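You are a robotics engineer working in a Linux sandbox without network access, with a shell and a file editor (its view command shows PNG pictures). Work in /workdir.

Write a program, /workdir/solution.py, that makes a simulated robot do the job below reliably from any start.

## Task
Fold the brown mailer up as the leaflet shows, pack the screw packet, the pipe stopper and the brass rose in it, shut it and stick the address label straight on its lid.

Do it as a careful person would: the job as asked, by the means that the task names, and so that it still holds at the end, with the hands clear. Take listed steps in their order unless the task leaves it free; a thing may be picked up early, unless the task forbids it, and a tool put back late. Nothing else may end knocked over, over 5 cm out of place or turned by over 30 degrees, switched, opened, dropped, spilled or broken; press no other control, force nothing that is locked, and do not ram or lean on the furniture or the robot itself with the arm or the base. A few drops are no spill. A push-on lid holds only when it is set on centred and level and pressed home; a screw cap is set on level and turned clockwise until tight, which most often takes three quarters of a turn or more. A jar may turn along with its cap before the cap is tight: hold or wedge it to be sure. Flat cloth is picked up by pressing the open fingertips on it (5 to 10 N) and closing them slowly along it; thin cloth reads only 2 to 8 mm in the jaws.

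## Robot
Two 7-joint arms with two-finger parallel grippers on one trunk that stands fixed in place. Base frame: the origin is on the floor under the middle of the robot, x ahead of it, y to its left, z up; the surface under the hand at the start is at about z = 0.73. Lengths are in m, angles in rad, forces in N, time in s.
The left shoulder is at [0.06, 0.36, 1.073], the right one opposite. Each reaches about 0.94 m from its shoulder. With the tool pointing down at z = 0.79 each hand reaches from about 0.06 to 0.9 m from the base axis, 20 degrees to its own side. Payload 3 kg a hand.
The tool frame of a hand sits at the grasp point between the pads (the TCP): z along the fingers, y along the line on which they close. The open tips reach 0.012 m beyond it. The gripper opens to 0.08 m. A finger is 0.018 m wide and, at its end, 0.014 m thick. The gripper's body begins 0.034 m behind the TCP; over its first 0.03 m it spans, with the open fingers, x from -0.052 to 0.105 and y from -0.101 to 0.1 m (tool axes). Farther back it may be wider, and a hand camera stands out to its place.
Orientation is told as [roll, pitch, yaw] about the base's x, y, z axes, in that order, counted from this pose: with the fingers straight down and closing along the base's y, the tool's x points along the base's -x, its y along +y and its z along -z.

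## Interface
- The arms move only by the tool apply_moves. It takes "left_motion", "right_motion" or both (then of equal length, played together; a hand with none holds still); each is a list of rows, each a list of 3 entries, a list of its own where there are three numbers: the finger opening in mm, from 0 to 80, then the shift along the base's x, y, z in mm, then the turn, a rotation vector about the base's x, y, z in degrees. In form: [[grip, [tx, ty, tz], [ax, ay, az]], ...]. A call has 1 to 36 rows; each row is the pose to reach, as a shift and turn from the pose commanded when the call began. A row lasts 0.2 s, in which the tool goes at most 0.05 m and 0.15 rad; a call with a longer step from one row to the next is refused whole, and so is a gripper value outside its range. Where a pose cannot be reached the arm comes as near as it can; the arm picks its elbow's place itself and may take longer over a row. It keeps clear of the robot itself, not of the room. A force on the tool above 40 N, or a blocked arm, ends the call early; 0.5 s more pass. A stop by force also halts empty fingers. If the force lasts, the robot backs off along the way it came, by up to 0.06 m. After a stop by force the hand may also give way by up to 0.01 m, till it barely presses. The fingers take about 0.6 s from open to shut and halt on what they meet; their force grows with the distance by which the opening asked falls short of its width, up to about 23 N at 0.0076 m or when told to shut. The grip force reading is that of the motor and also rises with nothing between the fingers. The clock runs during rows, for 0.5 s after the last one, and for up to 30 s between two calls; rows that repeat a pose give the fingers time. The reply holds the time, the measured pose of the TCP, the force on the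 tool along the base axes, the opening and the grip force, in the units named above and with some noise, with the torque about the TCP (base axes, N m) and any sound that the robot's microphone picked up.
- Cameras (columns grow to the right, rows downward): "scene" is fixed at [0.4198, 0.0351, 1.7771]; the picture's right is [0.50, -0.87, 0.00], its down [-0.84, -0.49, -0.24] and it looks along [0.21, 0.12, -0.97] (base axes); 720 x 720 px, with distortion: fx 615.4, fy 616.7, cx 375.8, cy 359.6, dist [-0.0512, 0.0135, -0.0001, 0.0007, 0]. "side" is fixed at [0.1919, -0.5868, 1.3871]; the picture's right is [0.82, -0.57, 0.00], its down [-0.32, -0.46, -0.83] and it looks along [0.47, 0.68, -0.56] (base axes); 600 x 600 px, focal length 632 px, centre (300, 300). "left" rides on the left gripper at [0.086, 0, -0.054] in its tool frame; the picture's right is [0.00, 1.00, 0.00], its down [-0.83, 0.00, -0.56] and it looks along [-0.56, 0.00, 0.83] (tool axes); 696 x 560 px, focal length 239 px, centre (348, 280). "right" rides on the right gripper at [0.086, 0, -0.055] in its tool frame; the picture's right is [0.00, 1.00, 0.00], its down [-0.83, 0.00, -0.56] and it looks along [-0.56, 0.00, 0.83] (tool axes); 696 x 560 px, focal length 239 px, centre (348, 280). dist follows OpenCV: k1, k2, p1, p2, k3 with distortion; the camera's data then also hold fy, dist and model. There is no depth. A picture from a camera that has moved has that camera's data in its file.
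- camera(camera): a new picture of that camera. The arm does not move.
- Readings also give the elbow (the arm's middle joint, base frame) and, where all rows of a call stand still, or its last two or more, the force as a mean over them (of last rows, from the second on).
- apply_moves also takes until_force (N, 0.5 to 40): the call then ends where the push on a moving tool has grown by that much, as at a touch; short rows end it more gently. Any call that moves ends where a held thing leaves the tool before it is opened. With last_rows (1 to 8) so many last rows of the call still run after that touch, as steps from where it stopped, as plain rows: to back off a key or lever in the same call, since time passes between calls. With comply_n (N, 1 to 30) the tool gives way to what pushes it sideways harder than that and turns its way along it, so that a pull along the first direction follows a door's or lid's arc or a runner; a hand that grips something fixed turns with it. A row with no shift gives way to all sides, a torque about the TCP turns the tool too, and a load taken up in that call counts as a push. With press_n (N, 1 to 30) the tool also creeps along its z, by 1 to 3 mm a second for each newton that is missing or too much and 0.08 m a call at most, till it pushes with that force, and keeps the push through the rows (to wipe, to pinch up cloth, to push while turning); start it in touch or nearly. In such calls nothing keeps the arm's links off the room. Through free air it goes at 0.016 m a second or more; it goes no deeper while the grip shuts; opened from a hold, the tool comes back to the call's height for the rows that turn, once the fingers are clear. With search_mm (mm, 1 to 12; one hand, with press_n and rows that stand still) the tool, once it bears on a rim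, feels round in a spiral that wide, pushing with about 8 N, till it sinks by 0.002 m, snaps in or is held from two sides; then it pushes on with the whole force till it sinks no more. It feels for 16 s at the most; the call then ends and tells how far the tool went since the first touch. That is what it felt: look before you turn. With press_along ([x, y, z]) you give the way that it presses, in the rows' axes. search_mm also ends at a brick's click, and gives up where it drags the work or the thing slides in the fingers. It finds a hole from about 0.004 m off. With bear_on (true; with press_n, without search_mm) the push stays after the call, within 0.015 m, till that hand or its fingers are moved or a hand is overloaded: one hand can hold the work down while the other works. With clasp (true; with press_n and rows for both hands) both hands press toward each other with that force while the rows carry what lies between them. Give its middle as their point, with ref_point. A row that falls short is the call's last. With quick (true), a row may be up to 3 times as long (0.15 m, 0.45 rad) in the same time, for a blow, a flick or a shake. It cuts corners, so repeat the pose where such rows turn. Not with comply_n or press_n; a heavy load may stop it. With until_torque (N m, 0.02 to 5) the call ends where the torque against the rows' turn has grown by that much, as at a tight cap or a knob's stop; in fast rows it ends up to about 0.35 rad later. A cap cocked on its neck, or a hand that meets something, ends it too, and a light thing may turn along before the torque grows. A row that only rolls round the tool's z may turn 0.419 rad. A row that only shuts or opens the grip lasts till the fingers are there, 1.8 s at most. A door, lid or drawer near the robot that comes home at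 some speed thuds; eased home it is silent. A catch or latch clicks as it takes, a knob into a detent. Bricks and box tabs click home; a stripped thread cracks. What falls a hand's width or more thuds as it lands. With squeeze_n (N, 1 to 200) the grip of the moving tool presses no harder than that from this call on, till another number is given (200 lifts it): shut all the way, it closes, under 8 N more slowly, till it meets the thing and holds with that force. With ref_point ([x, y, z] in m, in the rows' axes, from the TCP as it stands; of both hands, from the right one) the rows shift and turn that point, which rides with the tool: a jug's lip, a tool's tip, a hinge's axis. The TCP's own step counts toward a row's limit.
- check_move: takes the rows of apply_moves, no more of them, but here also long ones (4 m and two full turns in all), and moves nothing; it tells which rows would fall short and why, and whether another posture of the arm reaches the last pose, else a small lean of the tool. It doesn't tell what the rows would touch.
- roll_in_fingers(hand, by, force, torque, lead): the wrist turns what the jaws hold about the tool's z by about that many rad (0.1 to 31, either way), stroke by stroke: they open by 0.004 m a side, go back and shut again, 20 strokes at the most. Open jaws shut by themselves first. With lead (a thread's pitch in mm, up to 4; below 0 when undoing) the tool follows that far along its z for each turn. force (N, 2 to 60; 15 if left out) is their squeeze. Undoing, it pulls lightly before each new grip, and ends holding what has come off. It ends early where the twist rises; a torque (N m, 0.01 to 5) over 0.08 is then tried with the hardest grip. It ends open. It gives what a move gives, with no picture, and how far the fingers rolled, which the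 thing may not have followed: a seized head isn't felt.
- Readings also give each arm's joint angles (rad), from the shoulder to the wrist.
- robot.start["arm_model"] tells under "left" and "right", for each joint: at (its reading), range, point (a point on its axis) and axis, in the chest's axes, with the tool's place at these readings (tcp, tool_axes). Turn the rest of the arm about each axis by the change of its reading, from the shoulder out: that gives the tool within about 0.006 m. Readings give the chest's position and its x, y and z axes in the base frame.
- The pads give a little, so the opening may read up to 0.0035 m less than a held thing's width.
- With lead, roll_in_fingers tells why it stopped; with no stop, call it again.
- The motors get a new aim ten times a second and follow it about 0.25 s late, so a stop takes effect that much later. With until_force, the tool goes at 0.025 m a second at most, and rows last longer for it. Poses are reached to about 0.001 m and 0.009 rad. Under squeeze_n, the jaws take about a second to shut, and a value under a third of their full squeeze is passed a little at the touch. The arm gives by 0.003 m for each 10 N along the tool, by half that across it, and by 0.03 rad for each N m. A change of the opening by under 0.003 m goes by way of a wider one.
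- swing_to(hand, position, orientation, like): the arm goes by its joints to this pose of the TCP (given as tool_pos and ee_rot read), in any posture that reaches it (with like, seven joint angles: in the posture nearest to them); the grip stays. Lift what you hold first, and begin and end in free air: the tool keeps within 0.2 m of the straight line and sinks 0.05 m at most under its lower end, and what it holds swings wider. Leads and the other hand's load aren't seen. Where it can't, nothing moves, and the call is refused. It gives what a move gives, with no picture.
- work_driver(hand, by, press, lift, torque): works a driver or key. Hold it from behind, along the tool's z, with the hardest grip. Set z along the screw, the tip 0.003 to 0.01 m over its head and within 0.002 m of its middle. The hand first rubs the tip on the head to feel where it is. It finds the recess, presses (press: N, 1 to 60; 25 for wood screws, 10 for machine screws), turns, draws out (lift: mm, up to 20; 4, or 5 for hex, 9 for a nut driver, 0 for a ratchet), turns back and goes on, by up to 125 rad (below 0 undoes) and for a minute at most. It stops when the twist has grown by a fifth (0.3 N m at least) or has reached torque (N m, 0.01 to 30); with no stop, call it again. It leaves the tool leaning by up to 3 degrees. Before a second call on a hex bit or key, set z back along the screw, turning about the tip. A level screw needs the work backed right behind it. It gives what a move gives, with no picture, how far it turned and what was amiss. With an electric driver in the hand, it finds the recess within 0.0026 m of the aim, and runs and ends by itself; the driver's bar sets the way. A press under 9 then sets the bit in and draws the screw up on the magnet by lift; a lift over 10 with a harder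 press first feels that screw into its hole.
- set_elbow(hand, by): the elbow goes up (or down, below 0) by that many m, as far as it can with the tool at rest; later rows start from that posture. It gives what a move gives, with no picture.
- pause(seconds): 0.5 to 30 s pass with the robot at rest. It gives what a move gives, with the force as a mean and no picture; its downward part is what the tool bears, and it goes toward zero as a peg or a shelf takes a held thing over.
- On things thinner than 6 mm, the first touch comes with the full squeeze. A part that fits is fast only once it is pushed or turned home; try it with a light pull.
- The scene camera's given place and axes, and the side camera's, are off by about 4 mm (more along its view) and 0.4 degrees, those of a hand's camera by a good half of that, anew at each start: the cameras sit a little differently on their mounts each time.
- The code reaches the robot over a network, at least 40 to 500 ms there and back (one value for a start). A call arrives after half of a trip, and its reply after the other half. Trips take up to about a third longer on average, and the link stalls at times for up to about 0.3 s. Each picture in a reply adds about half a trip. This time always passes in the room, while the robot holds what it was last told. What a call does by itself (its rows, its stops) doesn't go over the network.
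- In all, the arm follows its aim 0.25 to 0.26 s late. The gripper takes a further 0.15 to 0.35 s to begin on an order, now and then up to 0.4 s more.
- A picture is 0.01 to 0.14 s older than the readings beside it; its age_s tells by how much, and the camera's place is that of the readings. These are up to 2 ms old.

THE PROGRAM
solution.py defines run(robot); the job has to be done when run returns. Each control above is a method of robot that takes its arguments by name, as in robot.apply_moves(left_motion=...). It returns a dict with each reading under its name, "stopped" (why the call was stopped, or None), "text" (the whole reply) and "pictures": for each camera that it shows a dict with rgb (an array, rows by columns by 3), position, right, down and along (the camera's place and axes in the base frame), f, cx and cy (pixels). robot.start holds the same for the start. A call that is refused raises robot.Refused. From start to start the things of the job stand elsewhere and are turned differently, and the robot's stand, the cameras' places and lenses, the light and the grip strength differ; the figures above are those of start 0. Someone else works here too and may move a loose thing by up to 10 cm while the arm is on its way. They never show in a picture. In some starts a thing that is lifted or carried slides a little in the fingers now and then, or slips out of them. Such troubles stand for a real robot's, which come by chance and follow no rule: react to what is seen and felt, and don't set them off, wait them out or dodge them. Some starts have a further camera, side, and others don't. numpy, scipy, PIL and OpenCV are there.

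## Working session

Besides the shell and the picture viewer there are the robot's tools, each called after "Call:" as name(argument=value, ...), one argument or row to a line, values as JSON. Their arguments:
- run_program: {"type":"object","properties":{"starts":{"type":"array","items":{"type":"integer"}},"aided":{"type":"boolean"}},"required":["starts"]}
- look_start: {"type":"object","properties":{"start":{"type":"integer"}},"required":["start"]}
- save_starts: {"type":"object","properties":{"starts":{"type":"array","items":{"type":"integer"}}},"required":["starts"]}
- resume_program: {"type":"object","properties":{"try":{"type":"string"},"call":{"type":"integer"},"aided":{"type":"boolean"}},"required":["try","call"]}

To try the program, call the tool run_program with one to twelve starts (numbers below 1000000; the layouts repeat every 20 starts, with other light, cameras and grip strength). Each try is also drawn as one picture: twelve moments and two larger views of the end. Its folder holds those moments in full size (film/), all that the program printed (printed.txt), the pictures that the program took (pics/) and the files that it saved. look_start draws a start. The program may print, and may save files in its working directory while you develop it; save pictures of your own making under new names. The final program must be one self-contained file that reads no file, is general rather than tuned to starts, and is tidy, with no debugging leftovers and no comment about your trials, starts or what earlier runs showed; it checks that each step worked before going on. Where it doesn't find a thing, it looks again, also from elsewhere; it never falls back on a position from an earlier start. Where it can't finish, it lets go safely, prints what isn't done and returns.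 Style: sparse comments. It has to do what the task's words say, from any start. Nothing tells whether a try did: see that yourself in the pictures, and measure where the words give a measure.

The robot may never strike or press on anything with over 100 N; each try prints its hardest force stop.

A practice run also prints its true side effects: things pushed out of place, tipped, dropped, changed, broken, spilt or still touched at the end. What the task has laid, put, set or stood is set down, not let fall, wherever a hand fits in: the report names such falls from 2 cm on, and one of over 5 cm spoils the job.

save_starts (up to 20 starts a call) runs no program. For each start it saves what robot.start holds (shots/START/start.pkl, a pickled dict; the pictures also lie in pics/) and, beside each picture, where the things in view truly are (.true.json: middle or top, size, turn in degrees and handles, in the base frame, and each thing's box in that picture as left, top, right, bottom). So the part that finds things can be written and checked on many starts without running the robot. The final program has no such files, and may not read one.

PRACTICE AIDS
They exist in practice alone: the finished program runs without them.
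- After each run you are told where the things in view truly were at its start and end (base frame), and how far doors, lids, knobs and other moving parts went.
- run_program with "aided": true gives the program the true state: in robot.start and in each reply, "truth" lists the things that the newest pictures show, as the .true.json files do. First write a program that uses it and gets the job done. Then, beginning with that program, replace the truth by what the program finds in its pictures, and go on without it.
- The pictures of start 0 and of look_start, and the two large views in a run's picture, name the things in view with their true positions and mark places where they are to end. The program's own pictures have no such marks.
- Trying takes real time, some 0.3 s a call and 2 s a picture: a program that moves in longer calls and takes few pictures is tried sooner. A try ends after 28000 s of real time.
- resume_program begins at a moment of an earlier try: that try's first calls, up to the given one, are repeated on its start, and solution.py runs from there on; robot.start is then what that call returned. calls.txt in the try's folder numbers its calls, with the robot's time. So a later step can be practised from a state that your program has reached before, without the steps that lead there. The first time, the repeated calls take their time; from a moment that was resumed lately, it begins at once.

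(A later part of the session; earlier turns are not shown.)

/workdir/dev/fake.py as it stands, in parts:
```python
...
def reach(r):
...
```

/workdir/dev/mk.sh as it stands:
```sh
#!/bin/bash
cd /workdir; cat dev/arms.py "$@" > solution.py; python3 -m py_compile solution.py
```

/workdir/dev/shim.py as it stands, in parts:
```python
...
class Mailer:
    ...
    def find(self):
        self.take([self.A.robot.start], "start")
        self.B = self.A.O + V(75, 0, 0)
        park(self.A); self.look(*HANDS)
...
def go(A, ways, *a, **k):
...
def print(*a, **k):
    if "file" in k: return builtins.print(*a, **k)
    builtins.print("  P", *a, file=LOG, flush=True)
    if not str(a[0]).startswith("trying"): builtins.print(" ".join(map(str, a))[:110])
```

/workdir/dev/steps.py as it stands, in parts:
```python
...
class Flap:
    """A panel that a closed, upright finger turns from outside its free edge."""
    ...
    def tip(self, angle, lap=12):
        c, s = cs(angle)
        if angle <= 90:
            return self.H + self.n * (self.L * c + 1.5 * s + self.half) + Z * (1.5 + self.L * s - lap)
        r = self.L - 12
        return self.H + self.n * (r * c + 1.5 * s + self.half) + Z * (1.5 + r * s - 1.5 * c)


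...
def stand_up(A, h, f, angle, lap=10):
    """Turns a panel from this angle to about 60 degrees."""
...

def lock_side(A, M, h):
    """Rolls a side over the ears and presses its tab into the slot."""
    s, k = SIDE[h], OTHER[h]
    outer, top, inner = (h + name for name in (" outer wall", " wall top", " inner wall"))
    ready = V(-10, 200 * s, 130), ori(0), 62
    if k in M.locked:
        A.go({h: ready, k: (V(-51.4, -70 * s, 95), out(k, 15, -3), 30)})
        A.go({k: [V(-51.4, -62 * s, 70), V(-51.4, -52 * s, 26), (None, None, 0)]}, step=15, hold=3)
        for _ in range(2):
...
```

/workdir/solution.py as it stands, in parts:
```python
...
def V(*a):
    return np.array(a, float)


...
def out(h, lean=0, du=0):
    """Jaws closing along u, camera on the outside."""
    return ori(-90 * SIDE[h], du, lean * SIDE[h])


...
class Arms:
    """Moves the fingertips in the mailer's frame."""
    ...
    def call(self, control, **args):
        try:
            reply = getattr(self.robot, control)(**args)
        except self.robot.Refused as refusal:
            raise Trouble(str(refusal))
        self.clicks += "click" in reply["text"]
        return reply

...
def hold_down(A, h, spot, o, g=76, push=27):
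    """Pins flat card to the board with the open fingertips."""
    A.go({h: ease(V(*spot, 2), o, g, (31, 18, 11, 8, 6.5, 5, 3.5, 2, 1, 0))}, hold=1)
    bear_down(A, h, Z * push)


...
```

```bash
cd /workdir; cut -c1-130 runs/062_start8/printed.txt | head -50; grep -n "range(65" runs/06[0-5]_start8/solution.py runs/05[5-9]_start8/solution.py | cut -c1-200 | grep -v "to + 1"
```

```text
   T: lbe=82 lfe=84 rbe=82 rfe=85 box [438,-42,2] y0 t0
{'lbe': 82, 'lfe': 84, 'rbe': 82, 'rfe': 85}
pry 0.7 0.8 r0.9 0.8 F4
near t=360 | l [-10.3,81.7,23.7] d [0,0,0] F [0.6,1.1,1.0] w 20
   T: lbe=90 lfe=89 liw=85 box [0,1,1] y-1 t0
shut t=362 | l [-11.4,86.0,24.5] d [-1,-1,-1] F [0.5,2.3,1.7] w 9
   T: liw=110 lwt=70 box [-1,1,1] y-1 t0
light t=365 | l [-5.5,85.5,23.7] d [0,0,-2] F [0.2,1.3,5.1] w 9
sqb t=372 | r [6.6,-113.5,115.4] d [-1,1,0] F [1.9,-0.5,-0.1] w 78
   T: bw=88 liw=103 lwt=77 rlw=6 box [0,0,2] y-4 t0
sqf t=379 | r [-65.1,-60.0,42.2] d [1,0,0] F [-0.6,-0.1,-0.2] w 0
   T: fw=88 box [5,1,1] y-1 t0
   T: fw=84 rlw=1 box [5,1,1] y-1 t0
palm t=385 | l [-5.5,85.8,17.6] d [0,0,-1] F [-0.6,1.3,3.9] w 9 heard: click
   T: liw=100 lwt=81 box [5,0,1] y-1 t0
palm t=389 | l [-4.7,85.0,16.6] d [0,1,-5] F [-2.0,3.6,13.6] w 9
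   T: liw=97 lwt=83 box [5,0,1] y-1 t0
palm t=392 | l [-4.6,85.0,15.6] d [0,1,-7] F [-2.7,4.4,19.7] w 10
   T: liw=90 lwt=90 box [5,0,2] y-1 t0
palm t=395 | l [-4.4,84.8,15.5] d [-1,1,-9] F [-3.1,4.1,22.8] w 10
   T: box [6,-1,2] y-1 t0
   T: box [5,1,1] y-1 t0
   T: box [0,0,1] y-1 t0
hold t=417 | l [-50.2,51.9,24.9] d [-1,1,-5] F [-1.0,0.3,14.7] w 3
pry 1.4 1.5 r1.8 1.5 F5
near t=476 | r [-10.4,-80.7,25.1] d [0,-1,-1] F [-1.3,3.1,-0.6] w 20
   T: riw=132 row=90 rwt=31 box [0,-1,2] y0 t0
shut t=479 | r [-11.5,-85.9,24.7] d [-1,1,-1] F [-0.1,2.0,0.2] w 12
   T: riw=124 rwt=53 box [0,-2,2] y0 t0
light t=482 | r [-6.7,-85.1,24.4] d [2,0,-2] F [-3.5,-2.2,2.1] w 10
palm t=484 | r [-5.4,-85.3,20.1] d [0,0,-3] F [-1.4,-2.4,6.7] w 10
   T: riw=120 rwt=59 box [2,0,1] y1 t0
palm t=487 | r [-5.1,-85.3,18.4] d [0,0,-6] F [1.7,-2.2,15.3] w 10
   T: riw=117 rwt=63 box [2,0,1] y1 t0
palm t=490 | r [-5.0,-85.0,17.0] d [0,0,-8] F [-1.8,-4.1,18.4] w 10
   T: riw=99 rwt=80 box [2,0,1] y1 t0
palm t=494 | r [-5.2,-84.9,16.0] d [0,-1,-9] F [-2.6,-2.5,22.0] w 10
   T: riw=93 rwt=87 box [2,0,1] y1 t0
   T: box [1,-1,1] y0 t0
   T: box [0,0,1] y0 t0
runs/060_start8/solution.py:336:    A.go({h: [f.tip(a) + V(12 * min(1, (a - 60) / 60), 0, 0) for a in range(65, 131, 5)]}, step=6, hold=1); show(A, "flat", h); truth(A, h)
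runs/061_start8/solution.py:336:    A.go({h: [f.tip(a) + V(12 * min(1, (a - 60) / 60), 0, 0) for a in range(65, 131, 5)]}, step=6, hold=1); show(A, "flat", h); truth(A, h)
runs/062_start8/solution.py:335:    A.go({h: [f.tip(a) + V(12 * min(1, (a - 60) / 60), 0, 0) for a in range(65, 131, 5)]}, step=6, hold=1); show(A, "flat", h); truth(A, h)
runs/063_start8/solution.py:337:    A.go({h: [f.tip(a) + V(12 * min(1, (a - 60) / 60), 0, 0) for a in range(65, 131, 5)]}, step=6, hold=1); show(A, "flat", h); truth(A, h)
runs/064_start8/solution.py:337:    A.go({h: [f.tip(a) + V(12 * min(1, (a - 60) / 60), 0, 0) for a in range(65, 131, 5)]}, step=6, hold=1); show(A, "flat", h); truth(A, h)
runs/065_start8/solution.py:337:    A.go({h: [f.tip(a) + V(12 * min(1, (a - 60) / 60), 0, 0) for a in range(65, 131, 5)]}, step=6, hold=1); show(A, "flat", h); truth(A, h)
runs/055_start8/solution.py:328:    A.go({h: [(f.tip(a) + V(19 * min(1, (a - 60) / 60), 0, 5 * max(0, a - 90) / 85), ori(0, -8 * min(1, (a - 60) / 60))) for a in range(65, 176, 5)]}, step=6, hold=1); 
runs/056_start8/solution.py:327:    A.go({h: [f.tip(a) + V(12 * min(1, (a - 60) / 60), 0, 0) for a in range(65, 131, 5)]}, step=6, hold=1); show(A, "flat", h); truth(A, h)
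runs/057_start8/solution.py:327:    A.go({h: [f.tip(a) + V(12 * min(1, (a - 60) / 60), 0, 0) for a in range(65, 131, 5)]}, step=6, hold=1); show(A, "flat", h); truth(A, h)
runs/058_start8/solution.py:336:    A.go({h: [f.tip(a) + V(12 * min(1, (a - 60) / 60), 0, 0) for a in range(65, 131, 5)]}, step=6, hold=1); show(A, "flat", h); truth(A, h)
runs/059_start8/solution.py:336:    A.go({h: [f.tip(a) + V(12 * min(1, (a - 60) / 60), 0, 0) for a in range(65, 131, 5)]}, step=6, hold=1); show(A, "flat", h); truth(A, h)
```

```bash
cd /workdir; cat > dev/x_dwell.py <<'E'

def run(robot):
    A = Arms(robot); M = Mailer(A); M.find()
    x = round(M.T["brown mailer"]["centre"][0] * 1000)
    dwell = {438: 0, 435: 3, 443: 12}[x]
    h, k, f, o, spot = "right", "left", Flap((-51.4, -28), (-1, 0), 59, 14), out("right"), (58, 50)
    def ang(tag):
        r = A.call("camera", camera=h); t = {t["name"]: t for t in r["truth"]}.get("brown mailer front wall")
        return f"{tag}@{r['clock']:.1f}:{t and t['now']}"
    A.go({h: (f.edge + f.n * 3 + Z * 90, o, 0), k: (V(*spot, 90), out(k, 17), 76)})
    hold_down(A, k, spot, out(k, 17))
    stand_up(A, h, f, 0)
    A.go({h: [f.tip(a) for a in range(65, 81, 5)]}, step=6, hold=1)
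    s = [f"dwell {dwell}"]
    if dwell:
        s.append(ang("peak"))
        for _ in range(dwell // 3):
            r = A.call("pause", seconds=2.5); s.append(f"F{r['right_contact_force'][0]:.2f}")
    A.go({h: [f.tip(a) for a in range(70, 40, -15)] + [f.tip(30) + f.n * 8]}, step=15)
    s.append(ang("rest"))
    for w in (2, 6, 20):
        A.call("pause", seconds=w); s.append(ang("rest"))
    builtins.print(*s)
E
bash dev/mk.sh dev/steps.py dev/shim.py dev/x_dwell.py; sed -n 389,397p solution.py; grep -h -B3 -A1 '! fold_ear:395' runs/077_start11/moves.txt runs/077_start25/moves.txt | sed 's/ e1\.[0-9]* q[-0-9.,]*//g' | cut -c1-330
```

```text
def fold_ear(A, h, end):
    s = SIDE[h]
    p, o, g = on_ear(s, end, 0, 8)
    if end > 0:
        A.go({h: [(V(10, 180 * s, 110), o, g), p + V(-16, 45 * s, 60), p + V(-16, 17 * s, 2), p + V(0, 13 * s, 0), p]})
    else:
        A.go({h: [(p + V(25, 35 * s, 65), o * V(1, 0, 1), g), p + V(-3, 28 * s, 15), (p, o)]})
    A.go({h: [on_ear(s, end, a) for a in range(0, 101, 5)]}, step=10, hold=1)
    A.go({h: [on_ear(s, end, a) for a in range(105, 161, 5)]}, step=10, hold=1)
fold_ear:396 t203 c0 |l [0.0,162.7,4.8] d[0,0,-9] F[-1,2,23] w70 |R [-0.5,-57.6,29.5] d[1,0,1] F[0,-1,-1] w52
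fold_ear:397 t206 c0 |l [0.2,162.6,4.8] d[0,0,-9] F[1,3,24] w70 |R [29.8,-23.8,29.7] d[0,0,0] F[-1,0,1] w52
fold_ear:398 t209 c0 |l [0.2,162.5,4.8] d[0,0,-9] F[-1,2,22] w70 |R [-0.4,-123.2,87.8] d[0,-2,2] F[0,0,1] w52
  ! fold_ear:395 stopped in row 6 (right hand): the force on the tool passed its limit at 40 N (the readings are from after the stop); the commanded pose is now the measured one [[-81, -136, 20]]
fold_ear:395 t211 c0 |l [-0.1,162.2,5.2] d[0,0,-1] F[-1,1,2] w70 |R [-80.7,-135.7,19.7] d[0,0,0] F[1,0,-1] w8 stops so far: 1, the hardest at 40 N stopped in row 6 (right hand): the force on the tool passed its limit at 40 N (the readings are from after the stop); the commanded pose is now the measured one
--
fold_ear:396 t195 c0 |l [-0.1,161.4,4.7] d[0,1,-10] F[-1,1,23] w70 |R [-1.2,-56.4,29.9] d[2,-1,0] F[0,-1,0] w52
fold_ear:397 t198 c0 |l [0.0,161.3,4.7] d[0,1,-10] F[-1,2,24] w70 |R [29.4,-23.5,29.8] d[1,-1,0] F[-1,-1,0] w52
fold_ear:398 t201 c0 |l [0.1,161.2,4.7] d[0,1,-10] F[-1,2,25] w70 |R [-0.4,-123.9,89.0] d[0,-1,1] F[-1,1,0] w52
  ! fold_ear:395 stopped in row 6 (right hand): the force on the tool passed its limit at 40 N (the readings are from after the stop); the commanded pose is now the measured one [[-82, -132, 17]]
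fold_ear:395 t203 c0 |l [1.1,162.4,5.0] d[0,0,-1] F[0,2,3] w70 |R [-82.0,-132.3,16.6] d[0,0,0] F[-1,1,0] w0 stops so far: 1, the hardest at 40 N stopped in row 6 (right hand): the force on the tool passed its limit at 40 N (the readings are from after the stop); the commanded pose is now the measured one
```

Call:
run_program(
  starts=[8,3,11],
  aided=true,
)

```text
start 8: the program crashed; ended at 42 s after 18 calls; force stops 0; side effects: parcel is still touched; parcel back is still touched; parcel lid is still touched; picture: runs/078_start8/film.png
truly, at the start (base frame, m): brown mailer middle [0.438, -0.04, 0.743], turned -90.0 degrees; screw packet middle [0.523, 0.224, 0.75], turned -109.0 degrees; brown mailer inside top [0.442, -0.04, 0.745], turned -90.0 degrees; pipe stopper middle [0.415, 0.3, 0.75], turned -7.0 degrees; brass rose middle [0.649, 0.3, 0.75], turned -109.0 degrees; address label middle [0.493, -0.34, 0.817], turned -90.0 degrees; brown mailer left inner wall middle [0.438, 0.143, 0.743], turned to -0.0 degrees (shut 90.0, open 0.0); brown mailer right lid wing middle [0.599, -0.138, 0.743], turned to 0.0 degrees (shut 90.0, open 0.0); brown mailer left wall top middle [0.438, 0.111, 0.743], turned to -0.0 degrees (shut 90.0, open 0.0); brown mailer right back ear middle [0.518, -0.147, 0.743], turned to 0.0 degrees (shut 90.0, open 0.0); label feeder middle [0.554, -0.34, 0.779], turned -90.0 degrees; brown mailer left outer wall middle [0.438, 0.078, 0.743], turned to 0.0 degrees (shut 90.0, open 0.0); brown mailer lid middle [0.598, -0.04, 0.743], turned to -0.0 degrees (shut 90.0, open 0.0); brown mailer tuck flap middle [0.674, -0.04, 0.743], turned to -0.0 degrees (shut 90.0, open 0.0); brown mailer left back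 ear middle [0.518, 0.068, 0.743], turned to 0.0 degrees (shut 90.0, open 0.0); brown mailer back wall middle [0.519, -0.04, 0.743], turned to -0.0 degrees (shut 90.0, open 0.0)
truly, at the end (base frame, m): brown mailer middle [0.439, -0.04, 0.743], turned -90.0 degrees; screw packet middle [0.523, 0.224, 0.75], turned -109.0 degrees; brown mailer inside top [0.443, -0.04, 0.745], turned -90.0 degrees; pipe stopper middle [0.415, 0.3, 0.75], turned -7.0 degrees; brass rose middle [0.649, 0.3, 0.75], turned -109.0 degrees; address label middle [0.493, -0.34, 0.817], turned -90.0 degrees; brown mailer left back ear middle [0.518, 0.068, 0.744], turned to 0.1 degrees (shut 90.0, open 0.0); brown mailer back wall middle [0.52, -0.04, 0.743], turned to -0.0 degrees (shut 90.0, open 0.0); teal job board middle [0.513, -0.04, 0.736], turned -90.0 degrees; brown mailer front wall middle [0.364, -0.041, 0.761], turned to 37.1 degrees (shut 90.0, open 0.0); brown mailer left outer wall middle [0.438, 0.078, 0.743], turned to 0.0 degrees (shut 90.0, open 0.0); brown mailer right front ear middle [0.366, -0.148, 0.76], turned to -0.0 degrees (shut 90.0, open 0.0); brown mailer left lid wing middle [0.599, 0.059, 0.744], turned to 0.1 degrees (shut 90.0, open 0.0); brown mailer left wall top middle [0.438, 0.111, 0.744], turned to -0.0 degrees (shut 90.0, open 0.0); brown mailer lid middle [0.6, -0.039, 0.743], turned to 0.0 degrees (shut 90.0, open 0.0); brown mailer left inner wall middle [0.438, 0.143, 0.744], turned to -0.0 degrees (shut 90.0, open 0.0)
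truly, parts that move: brown mailer left inner wall turns from 90 (shut) to 0 (open) degrees: -0 at the start, -0 to -0 on the way, -0 at the end; brown mailer right lid wing turns from 90 (shut) to 0 (open) degrees: 0 at the start, 0 to 0 on the way, 0 at the end; brown mailer left wall top turns from 90 (shut) to 0 (open) degrees: -0 at the start, -0 to -0 on the way, -0 at the end; brown mailer right back ear turns from 90 (shut) to 0 (open) degrees: 0 at the start, 0 to 0 on the way, 0 at the end; brown mailer left outer wall turns from 90 (shut) to 0 (open) degrees: 0 at the start, 0 to 0 on the way, 0 at the end; brown mailer lid turns from 90 (shut) to 0 (open) degrees: -0 at the start, -0 to -0 on the way, 0 at the end; brown mailer tuck flap turns from 90 (shut) to 0 (open) degrees: -0 at the start, -0 to -0 on the way, -0 at the end; brown mailer left back ear turns from 90 (shut) to 0 (open) degrees: 0 at the start, 0 to 0.1 on the way, 0.1 at the end
Traceback (most recent call last):
  File "solution.py", line 907, in run
    s.append(ang("rest"))
             ~~~^^^^^^^^
  File "solution.py", line 896, in ang
    return f"{tag}@{r['clock']:.1f}:{t and t['now']}"
                    ~^^^^^^^^^
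KeyError: 'clock'

start 3: the program crashed; ended at 51 s after 22 calls; force stops 0; side effects: parcel is still touched; parcel front is still touched; parcel back is still touched; picture: runs/078_start3/film.png
truly, at the start (base frame, m): brown mailer middle [0.435, -0.121, 0.743], turned -90.0 degrees; screw packet middle [0.474, 0.23, 0.75], turned -100.0 degrees; brown mailer inside top [0.439, -0.121, 0.745], turned -90.0 degrees; pipe stopper middle [0.682, 0.036, 0.75], turned -131.0 degrees; brass rose middle [0.577, 0.097, 0.75], turned -155.0 degrees; address label middle [0.49, -0.421, 0.817], turned -90.0 degrees; label feeder middle [0.551, -0.421, 0.779], turned -90.0 degrees; brown mailer right back ear middle [0.514, -0.228, 0.743], turned to 0.0 degrees (shut 90.0, open 0.0); brown mailer right inner wall middle [0.435, -0.303, 0.743], turned to -0.0 degrees (shut 90.0, open 0.0); brown mailer right lid wing middle [0.595, -0.219, 0.743], turned to 0.0 degrees (shut 90.0, open 0.0); brown mailer right wall top middle [0.435, -0.272, 0.743], turned to -0.0 degrees (shut 90.0, open 0.0); brown mailer right outer wall middle [0.435, -0.239, 0.743], turned to 0.0 degrees (shut 90.0, open 0.0); brown mailer left lid wing middle [0.595, -0.022, 0.743], turned to 0.0 degrees (shut 90.0, open 0.0); brown mailer back wall middle [0.516, -0.121, 0.743], turned to -0.0 degrees (shut 90.0, open 0.0); brown mailer lid middle [0.595, -0.121, 0.743], turned to -0.0 degrees (shut 90.0, open 0.0); brown mailer left back ear middle [0.514, -0.013, 0.743], turned to 0.0 degrees (shut 90.0, open 0.0)
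truly, at the end (base frame, m): brown mailer middle [0.437, -0.121, 0.743], turned -90.0 degrees; screw packet middle [0.474, 0.23, 0.75], turned -100.0 degrees; brown mailer inside top [0.441, -0.121, 0.745], turned -90.0 degrees; pipe stopper middle [0.682, 0.036, 0.75], turned -131.0 degrees; brass rose middle [0.577, 0.097, 0.75], turned -155.0 degrees; address label middle [0.49, -0.421, 0.817], turned -90.0 degrees; brown mailer front wall middle [0.378, -0.121, 0.772], turned to 76.3 degrees (shut 90.0, open 0.0); brown mailer back wall middle [0.518, -0.12, 0.743], turned to -0.0 degrees (shut 90.0, open 0.0); teal job board middle [0.51, -0.121, 0.736], turned -90.0 degrees; brown mailer left back ear middle [0.515, -0.013, 0.744], turned to 0.1 degrees (shut 90.0, open 0.0); brown mailer left outer wall middle [0.436, -0.003, 0.743], turned to 0.0 degrees (shut 90.0, open 0.0); brown mailer right front ear middle [0.379, -0.229, 0.771], turned to -0.0 degrees (shut 90.0, open 0.0); brown mailer left lid wing middle [0.596, -0.021, 0.744], turned to 0.1 degrees (shut 90.0, open 0.0); brown mailer lid middle [0.597, -0.12, 0.743], turned to 0.0 degrees (shut 90.0, open 0.0); brown mailer left wall top middle [0.435, 0.03, 0.744], turned to -0.0 degrees (shut 90.0, open 0.0); brown mailer left front ear middle [0.378, -0.014, 0.771], turned to 0.0 degrees (shut 90.0, open 0.0)
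truly, parts that move: brown mailer right back ear turns from 90 (shut) to 0 (open) degrees: 0 at the start, 0 to 0 on the way, 0 at the end; brown mailer right inner wall turns from 90 (shut) to 0 (open) degrees: -0 at the start, -0 to -0 on the way, -0 at the end; brown mailer right lid wing turns from 90 (shut) to 0 (open) degrees: 0 at the start, 0 to 0 on the way, 0 at the end; brown mailer right wall top turns from 90 (shut) to 0 (open) degrees: -0 at the start, -0 to -0 on the way, -0 at the end; brown mailer right outer wall turns from 90 (shut) to 0 (open) degrees: 0 at the start, 0 to 0 on the way, 0 at the end; brown mailer left lid wing turns from 90 (shut) to 0 (open) degrees: 0 at the start, 0 to 0.1 on the way, 0.1 at the end; brown mailer back wall turns from 90 (shut) to 0 (open) degrees: -0 at the start, -0 to 0.2 on the way, -0 at the end; brown mailer lid turns from 90 (shut) to 0 (open) degrees: -0 at the start, -0 to -0 on the way, 0 at the end
Traceback (most recent call last):
  File "solution.py", line 903, in run
    s.append(ang("peak"))
             ~~~^^^^^^^^
  File "solution.py", line 896, in ang
    return f"{tag}@{r['clock']:.1f}:{t and t['now']}"
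                    ~^^^^^^^^^
KeyError: 'clock'

start 11: the program crashed; ended at 40 s after 20 calls; force stops 0; side effects: parcel is still touched; parcel front is still touched; parcel back is still touched; picture: runs/078_start11/film.png
truly, at the start (base frame, m): brown mailer middle [0.443, -0.021, 0.743], turned -82.0 degrees; screw packet middle [0.692, 0.189, 0.75], turned -159.0 degrees; brown mailer inside top [0.447, -0.02, 0.745], turned -82.0 degrees; pipe stopper middle [0.531, 0.294, 0.75], turned 165.0 degrees; brass rose middle [0.606, 0.294, 0.75], turned -167.0 degrees; address label middle [0.496, -0.386, 0.817], turned -90.0 degrees; label feeder middle [0.557, -0.386, 0.779], turned -90.0 degrees; brown mailer right inner wall middle [0.467, -0.202, 0.743], turned to -0.0 degrees (shut 90.0, open 0.0); brown mailer right lid wing middle [0.615, -0.097, 0.743], turned to 0.0 degrees (shut 90.0, open 0.0); brown mailer right back ear middle [0.536, -0.117, 0.743], turned to 0.0 degrees (shut 90.0, open 0.0); brown mailer right wall top middle [0.463, -0.17, 0.743], turned to -0.0 degrees (shut 90.0, open 0.0); brown mailer left inner wall middle [0.419, 0.161, 0.743], turned to -0.0 degrees (shut 90.0, open 0.0); brown mailer right outer wall middle [0.458, -0.138, 0.743], turned to 0.0 degrees (shut 90.0, open 0.0); brown mailer left wall top middle [0.423, 0.129, 0.743], turned to -0.0 degrees (shut 90.0, open 0.0); teal job board middle [0.514, -0.086, 0.736], turned -90.0 degrees; brown mailer left back ear middle [0.507, 0.096, 0.743], turned to 0.0 degrees (shut 90.0, open 0.0)
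truly, at the end (base frame, m): brown mailer middle [0.444, -0.022, 0.743], turned -82.0 degrees; screw packet middle [0.692, 0.189, 0.75], turned -159.0 degrees; brown mailer inside top [0.448, -0.021, 0.745], turned -82.0 degrees; pipe stopper middle [0.531, 0.294, 0.75], turned 165.0 degrees; brass rose middle [0.606, 0.294, 0.75], turned -167.0 degrees; address label middle [0.496, -0.386, 0.817], turned -90.0 degrees; brown mailer front wall middle [0.387, -0.03, 0.772], turned to 77.2 degrees (shut 90.0, open 0.0); brown mailer left back ear middle [0.508, 0.096, 0.744], turned to 0.1 degrees (shut 90.0, open 0.0); brown mailer back wall middle [0.524, -0.01, 0.743], turned to -0.0 degrees (shut 90.0, open 0.0); brown mailer left outer wall middle [0.428, 0.095, 0.743], turned to 0.0 degrees (shut 90.0, open 0.0); brown mailer right front ear middle [0.402, -0.136, 0.771], turned to -0.0 degrees (shut 90.0, open 0.0); brown mailer left lid wing middle [0.589, 0.098, 0.744], turned to 0.1 degrees (shut 90.0, open 0.0); brown mailer left wall top middle [0.423, 0.128, 0.744], turned to -0.0 degrees (shut 90.0, open 0.0); brown mailer lid middle [0.603, 0.001, 0.743], turned to 0.0 degrees (shut 90.0, open 0.0); brown mailer left front ear middle [0.372, 0.077, 0.771], turned to 0.0 degrees (shut 90.0, open 0.0); teal job board middle [0.514, -0.086, 0.736], turned -90.0 degrees
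truly, parts that move: brown mailer right inner wall turns from 90 (shut) to 0 (open) degrees: -0 at the start, -0 to -0 on the way, -0 at the end; brown mailer right lid wing turns from 90 (shut) to 0 (open) degrees: 0 at the start, 0 to 0 on the way, 0 at the end; brown mailer right back ear turns from 90 (shut) to 0 (open) degrees: 0 at the start, 0 to 0 on the way, 0 at the end; brown mailer right wall top turns from 90 (shut) to 0 (open) degrees: -0 at the start, -0 to -0 on the way, -0 at the end; brown mailer left inner wall turns from 90 (shut) to 0 (open) degrees: -0 at the start, -0 to -0 on the way, -0 at the end; brown mailer right outer wall turns from 90 (shut) to 0 (open) degrees: 0 at the start, 0 to 0 on the way, 0 at the end; brown mailer left wall top turns from 90 (shut) to 0 (open) degrees: -0 at the start, -0 to -0 on the way, -0 at the end; brown mailer left back ear turns from 90 (shut) to 0 (open) degrees: 0 at the start, 0 to 0.1 on the way, 0.1 at the end
Traceback (most recent call last):
  File "solution.py", line 903, in run
    s.append(ang("peak"))
             ~~~^^^^^^^^
  File "solution.py", line 896, in ang
    return f"{tag}@{r['clock']:.1f}:{t and t['now']}"
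                    ~^^^^^^^^^
KeyError: 'clock'
```

```bash
cd /workdir; sed -i "s/@{r\['clock'\]:.1f}//" dev/x_dwell.py; bash dev/mk.sh dev/steps.py dev/shim.py dev/x_dwell.py
```

```text
(no output)
```

Call:
run_program(
  starts=[8,11],
  aided=true,
)

```text
start 8: the program ran to its end; ended at 76 s after 26 calls; force stops 0; side effects: parcel is still touched; parcel back is still touched; parcel lid is still touched; picture: runs/079_start8/film.png
truly, at the start (base frame, m): brown mailer middle [0.438, -0.04, 0.743], turned -90.0 degrees; screw packet middle [0.523, 0.224, 0.75], turned -109.0 degrees; brown mailer inside top [0.442, -0.04, 0.745], turned -90.0 degrees; pipe stopper middle [0.415, 0.3, 0.75], turned -7.0 degrees; brass rose middle [0.649, 0.3, 0.75], turned -109.0 degrees; address label middle [0.493, -0.34, 0.817], turned -90.0 degrees; brown mailer left inner wall middle [0.438, 0.143, 0.743], turned to -0.0 degrees (shut 90.0, open 0.0); brown mailer right lid wing middle [0.599, -0.138, 0.743], turned to 0.0 degrees (shut 90.0, open 0.0); brown mailer left wall top middle [0.438, 0.111, 0.743], turned to -0.0 degrees (shut 90.0, open 0.0); brown mailer right back ear middle [0.518, -0.147, 0.743], turned to 0.0 degrees (shut 90.0, open 0.0); label feeder middle [0.554, -0.34, 0.779], turned -90.0 degrees; brown mailer left outer wall middle [0.438, 0.078, 0.743], turned to 0.0 degrees (shut 90.0, open 0.0); brown mailer lid middle [0.598, -0.04, 0.743], turned to -0.0 degrees (shut 90.0, open 0.0); brown mailer tuck flap middle [0.674, -0.04, 0.743], turned to -0.0 degrees (shut 90.0, open 0.0); brown mailer left back ear middle [0.518, 0.068, 0.743], turned to 0.0 degrees (shut 90.0, open 0.0); brown mailer back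 wall middle [0.519, -0.04, 0.743], turned to -0.0 degrees (shut 90.0, open 0.0)
truly, at the end (base frame, m): brown mailer middle [0.439, -0.041, 0.743], turned -90.0 degrees; screw packet middle [0.523, 0.224, 0.75], turned -109.0 degrees; brown mailer inside top [0.443, -0.041, 0.745], turned -90.0 degrees; pipe stopper middle [0.415, 0.3, 0.75], turned -7.0 degrees; brass rose middle [0.649, 0.3, 0.75], turned -109.0 degrees; address label middle [0.493, -0.34, 0.817], turned -90.0 degrees; brown mailer front wall middle [0.364, -0.041, 0.761], turned to 36.7 degrees (shut 90.0, open 0.0); teal job board middle [0.513, -0.04, 0.736], turned -90.0 degrees; brown mailer back wall middle [0.52, -0.04, 0.743], turned to -0.0 degrees (shut 90.0, open 0.0); brown mailer left back ear middle [0.518, 0.067, 0.744], turned to 0.1 degrees (shut 90.0, open 0.0); brown mailer left outer wall middle [0.438, 0.077, 0.744], turned to 0.1 degrees (shut 90.0, open 0.0); brown mailer right front ear middle [0.365, -0.148, 0.76], turned to -0.0 degrees (shut 90.0, open 0.0); brown mailer left lid wing middle [0.599, 0.058, 0.744], turned to 0.1 degrees (shut 90.0, open 0.0); brown mailer left wall top middle [0.438, 0.11, 0.744], turned to -0.0 degrees (shut 90.0, open 0.0); brown mailer lid middle [0.599, -0.04, 0.743], turned to 0.1 degrees (shut 90.0, open 0.0); brown mailer left front ear middle [0.365, 0.066, 0.76], turned to 0.0 degrees (shut 90.0, open 0.0)
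truly, parts that move: brown mailer left inner wall turns from 90 (shut) to 0 (open) degrees: -0 at the start, -0 to -0 on the way, -0 at the end; brown mailer right lid wing turns from 90 (shut) to 0 (open) degrees: 0 at the start, 0 to 0 on the way, 0 at the end; brown mailer left wall top turns from 90 (shut) to 0 (open) degrees: -0 at the start, -0 to -0 on the way, -0 at the end; brown mailer right back ear turns from 90 (shut) to 0 (open) degrees: 0 at the start, 0 to 0 on the way, 0 at the end; brown mailer left outer wall turns from 90 (shut) to 0 (open) degrees: 0 at the start, 0 to 0.1 on the way, 0.1 at the end; brown mailer lid turns from 90 (shut) to 0 (open) degrees: -0 at the start, -0 to 0.1 on the way, 0.1 at the end; brown mailer tuck flap turns from 90 (shut) to 0 (open) degrees: -0 at the start, -0 to -0 on the way, -0 at the end; brown mailer left back ear turns from 90 (shut) to 0 (open) degrees: 0 at the start, 0 to 0.1 on the way, 0.1 at the end
dwell 0 rest:36.7 rest:36.7 rest:36.7 rest:36.7

start 11: the program ran to its end; ended at 85 s after 31 calls; force stops 0; side effects: parcel is still touched; parcel back is still touched; picture: runs/079_start11/film.png
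truly, at the start (base frame, m): brown mailer middle [0.443, -0.021, 0.743], turned -82.0 degrees; screw packet middle [0.692, 0.189, 0.75], turned -159.0 degrees; brown mailer inside top [0.447, -0.02, 0.745], turned -82.0 degrees; pipe stopper middle [0.531, 0.294, 0.75], turned 165.0 degrees; brass rose middle [0.606, 0.294, 0.75], turned -167.0 degrees; address label middle [0.496, -0.386, 0.817], turned -90.0 degrees; label feeder middle [0.557, -0.386, 0.779], turned -90.0 degrees; brown mailer right inner wall middle [0.467, -0.202, 0.743], turned to -0.0 degrees (shut 90.0, open 0.0); brown mailer right lid wing middle [0.615, -0.097, 0.743], turned to 0.0 degrees (shut 90.0, open 0.0); brown mailer right back ear middle [0.536, -0.117, 0.743], turned to 0.0 degrees (shut 90.0, open 0.0); brown mailer right wall top middle [0.463, -0.17, 0.743], turned to -0.0 degrees (shut 90.0, open 0.0); brown mailer left inner wall middle [0.419, 0.161, 0.743], turned to -0.0 degrees (shut 90.0, open 0.0); brown mailer right outer wall middle [0.458, -0.138, 0.743], turned to 0.0 degrees (shut 90.0, open 0.0); brown mailer left wall top middle [0.423, 0.129, 0.743], turned to -0.0 degrees (shut 90.0, open 0.0); teal job board middle [0.514, -0.086, 0.736], turned -90.0 degrees; brown mailer left back ear middle [0.507, 0.096, 0.743], turned to 0.0 degrees (shut 90.0, open 0.0)
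truly, at the end (base frame, m): brown mailer middle [0.444, -0.021, 0.743], turned -82.0 degrees; screw packet middle [0.692, 0.189, 0.75], turned -159.0 degrees; brown mailer inside top [0.448, -0.021, 0.745], turned -82.0 degrees; pipe stopper middle [0.531, 0.294, 0.75], turned 165.0 degrees; brass rose middle [0.606, 0.294, 0.75], turned -167.0 degrees; address label middle [0.496, -0.386, 0.817], turned -90.0 degrees; brown mailer left back ear middle [0.508, 0.096, 0.744], turned to 0.1 degrees (shut 90.0, open 0.0); brown mailer back wall middle [0.524, -0.01, 0.743], turned to -0.0 degrees (shut 90.0, open 0.0); brown mailer front wall middle [0.372, -0.031, 0.764], turned to 43.7 degrees (shut 90.0, open 0.0); brown mailer left outer wall middle [0.428, 0.096, 0.744], turned to 0.1 degrees (shut 90.0, open 0.0); brown mailer right front ear middle [0.388, -0.138, 0.763], turned to -0.0 degrees (shut 90.0, open 0.0); brown mailer left lid wing middle [0.59, 0.098, 0.744], turned to 0.1 degrees (shut 90.0, open 0.0); brown mailer left wall top middle [0.423, 0.128, 0.744], turned to -0.0 degrees (shut 90.0, open 0.0); brown mailer lid middle [0.603, 0.001, 0.743], turned to 0.0 degrees (shut 90.0, open 0.0); teal job board middle [0.514, -0.086, 0.736], turned -90.0 degrees; brown mailer left front ear middle [0.358, 0.075, 0.763], turned to 0.0 degrees (shut 90.0, open 0.0)
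truly, parts that move: brown mailer right inner wall turns from 90 (shut) to 0 (open) degrees: -0 at the start, -0 to -0 on the way, -0 at the end; brown mailer right lid wing turns from 90 (shut) to 0 (open) degrees: 0 at the start, 0 to 0 on the way, 0 at the end; brown mailer right back ear turns from 90 (shut) to 0 (open) degrees: 0 at the start, 0 to 0 on the way, 0 at the end; brown mailer right wall top turns from 90 (shut) to 0 (open) degrees: -0 at the start, -0 to -0 on the way, -0 at the end; brown mailer left inner wall turns from 90 (shut) to 0 (open) degrees: -0 at the start, -0 to -0 on the way, -0 at the end; brown mailer right outer wall turns from 90 (shut) to 0 (open) degrees: 0 at the start, 0 to 0 on the way, 0 at the end; brown mailer left wall top turns from 90 (shut) to 0 (open) degrees: -0 at the start, -0 to -0 on the way, -0 at the end; brown mailer left back ear turns from 90 (shut) to 0 (open) degrees: 0 at the start, 0 to 0.1 on the way, 0.1 at the end
dwell 12 peak:76.5 F-2.30 F-3.30 F-4.10 F-3.20 rest:43.7 rest:43.7 rest:43.7 rest:43.7
```

```bash
cd /workdir
for s in 0 1 11 25 34 39; do echo "== $s"; awk '/^lock_side left/{c++} c==1' runs/077_start$s/moves.txt | grep 'roll_in:455\|lock_side:48[67]\|lock_side:49[3]' | sed 's/ e1\.[0-9]* q[-0-9.,]*//g; s/|[rR].*//; s/lock_side/ls/; s/ t[0-9]* c/ c/' | awk 'NR<=3||NR==6' | tr '\n' ' ' | cut -c1-260; echo; done;  for s in 36 37; do echo "== $s"; awk '/^lock_side left/{c++} c==1' runs/077_start$s/moves.txt | grep 'seat\|pry\|stand_up' | sed 's/ e1\.[0-9]* q[-0-9.,]*//g; s/|[rR].*//; s/ t[0-9]* c0//' ; done
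```

```text
== 0
roll_in:455 c0 |L [-10.7,79.3,24.0] d[1,2,0] F[1,-5,-1] w21  ls:486 c0 |L [-12.3,82.1,24.7] d[0,3,-1] F[1,-6,1] w16  ls:487 c0 |L [-6.8,81.4,24.5] d[2,4,-3] F[-3,-7,3] w18  ls:493 c0 |L [-3.9,84.6,19.3] d[-1,1,-10] F[-3,6,25] w24  

== 1
roll_in:455 c0 |L [-10.4,78.3,23.7] d[0,3,0] F[0,-5,0] w23  ls:486 c0 |L [-11.6,82.1,23.9] d[0,3,0] F[0,-6,0] w17  ls:487 c0 |L [-7.4,80.1,26.0] d[2,5,-4] F[-4,-10,10] w24  

== 11
roll_in:455 c0 |L [-11.3,78.8,25.1] d[1,3,-1] F[-1,-4,2] w23  ls:486 c0 |L [-12.7,82.5,24.9] d[1,3,-1] F[0,-6,2] w18  ls:487 c0 |L [-8.9,80.8,26.2] d[4,5,-4] F[-3,-11,10] w24  ls:493 c0 |L [-5.2,83.6,19.7] d[0,2,-11] F[-2,4,26] w28  

== 25
roll_in:455 c0 |L [-10.4,78.8,25.9] d[0,3,-2] F[1,-4,2] w22  ls:486 c0 |L [-11.6,82.0,25.8] d[0,3,-2] F[2,-4,4] w15  ls:487 c0 |L [-6.8,79.5,27.2] d[2,6,-5] F[-3,-7,12] w23  ls:493 c0 |L [-4.1,83.7,19.3] d[-1,2,-10] F[-4,5,25] w28  

== 34
roll_in:455 c0 |L [-11.1,78.8,24.2] d[1,3,0] F[-1,-3,2] w22  ls:486 c0 |L [-12.2,85.0,24.4] d[0,0,0] F[-2,2,0] w10  ls:487 c0 |L [-7.3,80.1,26.5] d[2,5,-5] F[-2,-8,8] w20  ls:493 c0 |L [-4.7,83.7,20.0] d[0,2,-11] F[-6,5,25] w24  

== 39
roll_in:455 c0 |L [-10.8,78.8,25.7] d[1,3,-2] F[1,-6,3] w23  ls:486 c0 |L [-12.8,80.8,25.6] d[1,4,-2] F[3,-10,2] w22  ls:487 c0 |L [-7.9,79.9,26.2] d[3,6,-4] F[-4,-8,9] w24  ls:493 c0 |L [-4.4,83.9,19.3] d[-1,2,-11] F[-4,4,25] w29  

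== 36
pry:249 |L [17.0,226.3,3.0] d[1,0,-1] F[-1,1,4] w0 
seat:244 |L [17.3,226.3,2.9] d[1,0,-2] F[-2,0,4] w0 
seat:244 |L [17.4,226.3,2.7] d[1,0,-2] F[-3,2,7] w0 
seat:244 |L [17.5,226.3,2.7] d[0,0,-3] F[-1,2,6] w0 
seat:244 |L [17.5,226.3,2.6] d[0,0,-4] F[0,2,9] w0 
seat:244 |L [17.5,226.1,2.6] d[1,0,-4] F[-2,4,11] w0 
seat:244 |L [17.5,226.1,2.6] d[1,0,-5] F[-1,3,12] w0 
pry:251 |L [17.6,226.1,2.5] d[0,0,-4] F[-1,2,12] w0 
seat:244 |L [17.8,226.0,2.4] d[0,0,-4] F[-4,6,15] w0 
seat:244 |L [17.9,225.8,2.4] d[0,0,-5] F[-3,3,15] w0 
seat:244 |L [18.3,225.9,2.1] d[0,0,-5] F[-6,3,17] w0 
seat:244 |L [18.4,225.8,2.0] d[-1,0,-6] F[-3,5,18] w0 
seat:244 |L [18.4,225.8,2.0] d[-1,0,-6] F[-2,4,19] w0 
seat:244 |L [18.5,225.7,1.8] d[-1,0,-7] F[-4,6,21] w0 
pry:255 |L [17.6,207.5,30.6] d[0,0,0] F[0,0,0] w0 
stand_up:263 |L [18.2,227.0,3.3] d[0,1,-1] F[-1,0,1] w0 
stand_up:265 |L [17.9,158.2,48.3] d[0,0,0] F[0,0,0] w0 
== 37
pry:249 |L [-13.9,225.8,3.2] d[0,0,-1] F[-1,2,3] w0 
seat:244 |L [-13.8,225.8,3.1] d[0,0,-2] F[0,1,6] w0 
seat:244 |L [-13.8,225.8,2.9] d[0,0,-3] F[-1,3,8] w0 
seat:244 |L [-13.8,225.7,2.9] d[0,0,-3] F[-1,2,7] w0 
seat:244 |L [-13.8,225.7,2.7] d[0,0,-4] F[-1,3,10] w0 
seat:244 |L [-13.8,225.7,2.7] d[0,0,-4] F[-1,2,10] w0 
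seat:244 |L [-13.8,225.8,2.5] d[0,0,-5] F[-2,4,12] w0 
pry:251 |L [-13.7,225.7,2.5] d[0,0,-4] F[-2,3,12] w0 
seat:244 |L [-13.7,225.7,2.3] d[0,0,-4] F[0,2,15] w0 
seat:244 |L [-13.7,225.6,2.3] d[0,0,-5] F[0,1,15] w0 
seat:244 |L [-13.7,225.6,2.2] d[0,0,-5] F[0,2,16] w0 
seat:244 |L [-13.7,225.6,2.2] d[0,0,-6] F[0,3,16] w0 
seat:244 |L [-13.6,225.6,2.0] d[0,0,-7] F[-1,4,18] w0 
seat:244 |L [-13.5,225.5,2.0] d[0,0,-7] F[0,4,19] w0 
pry:255 |L [-13.9,206.7,31.7] d[0,0,0] F[0,1,0] w0 
stand_up:263 |L [-14.6,228.0,3.0] d[1,-1,-1] F[0,0,0] w0 
stand_up:265 |L [-14.4,170.0,48.0] d[0,0,0] F[-1,0,0] w0 
```

```bash
cd /workdir; grep -n "^def " dev/exp074.py | tail -12; awk '/^def (wing2|fold_wing|wing)\(/{p=1} p' dev/exp074.py | tail -75 | grep -n "truth\|find(\|pause" | cut -c1-230; grep "T:" runs/074_start8/printed.txt | cut -c1-90 | tail -24
```

```text
378:def pack(A, name, T):
401:def steady(A, k, push=20):
406:def wing_pose(s, w, off=0):
413:def wing(A, h, to=171):
423:def along(a): return V(-cs(a)[1], 0, cs(a)[0])
424:def across(a): return V(cs(a)[0], 0, cs(a)[1])
426:def ridge(h, lid, t, lean):
430:def brace(A, k):
437:def shut(A, h, P=111):
456:def roll(A, h):
473:def label(A, T):
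500:def main(A):
8:    A.go({h: [finger(t) for t in range(38, 91, 6)] + [ridge(h, l, t, 0) for l, t in ((2, 96), (6, 100), (12, 104), (20, 106))]}, step=6, hold=1); show(A, "t"); truth(A, h)
9:    A.go({h: [ridge(h, l, np.interp(l, (25, 50), (106, P)), max(0, l - 30) * 0.7) for l in range(25, 61, 5)]}, step=6, hold=1); show(A, "l60"); truth(A, h, "left")
11:    A.go({h: [on(l, lean) for l, lean in ((63, 22), (66, 20), (70, 15), (75, 9))]}, step=5, hold=1); show(A, "l75"); truth(A, h, "left")
12:    A.go({h: [on(l, lean) for l, lean in ((80, 3), (85, -2), (90, -6), (93, -6))]}, step=5, hold=1); show(A, "l93"); truth(A, h, "left")
13:    A.go({h: A.cmd(h) - Z * 3}, step=2, hold=4); show(A, "push", h); truth(A, h, "left")
14:    A.go({h: [A.cmd(h) + Z * 20]}, step=2); A.go({h: [A.cmd(h) + Z * 60, V(0, 170 * SIDE[h], 150)]}); show(A, "off"); truth(A, h, k)
15:    A.go({k: [A.at(k) + V(0, 2, 3), V(0, 150, 120)]}); find(A, h, k)
16:    for _ in range(2): A.robot.pause(seconds=10); KNOWN.pop("l", 0); truth(A, h, "left")
33:    find(A, h, "side")
44:        t = truth(A, *c).get("address label")
62:    T = find(A, "scene"); print(KNOWN)
74:    find(A, "right"); shut(A, "right")
   T: lbe=89 liw=90 low=90 lwt=89 rbe=85 riw=63 row=51 rwt=52 box [448,-40,1] y0 t0
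   T: rbe=89 rfe=89 riw=89 row=90 rwt=91 box [1,1,1] y1 t0
   T: llw=89 tf=22 box [1,0,1] y0 t0
   T: fw=84 lfe=89 rlw=90 box [2,0,1] y1 t0
   T: box [0,0,1] y1 t0
   T: bw=91 l=17 tf=106 box [0,0,1] y1 t0
   T: l=57 tf=112 box [0,0,1] y1 t0
   T: l=73 tf=99 box [-2,1,1] y1 t0
   T: l=91 tf=88 box [-2,0,1] y1 t0
   T: box [-2,0,1] y1 t0
   T: box [-2,-1,1] y1 t0
   T: box [-2,-1,1] y1 t0
   T: l=91 box [0,0,1] y1 t0
   T: l=91 box [0,0,1] y1 t0
```

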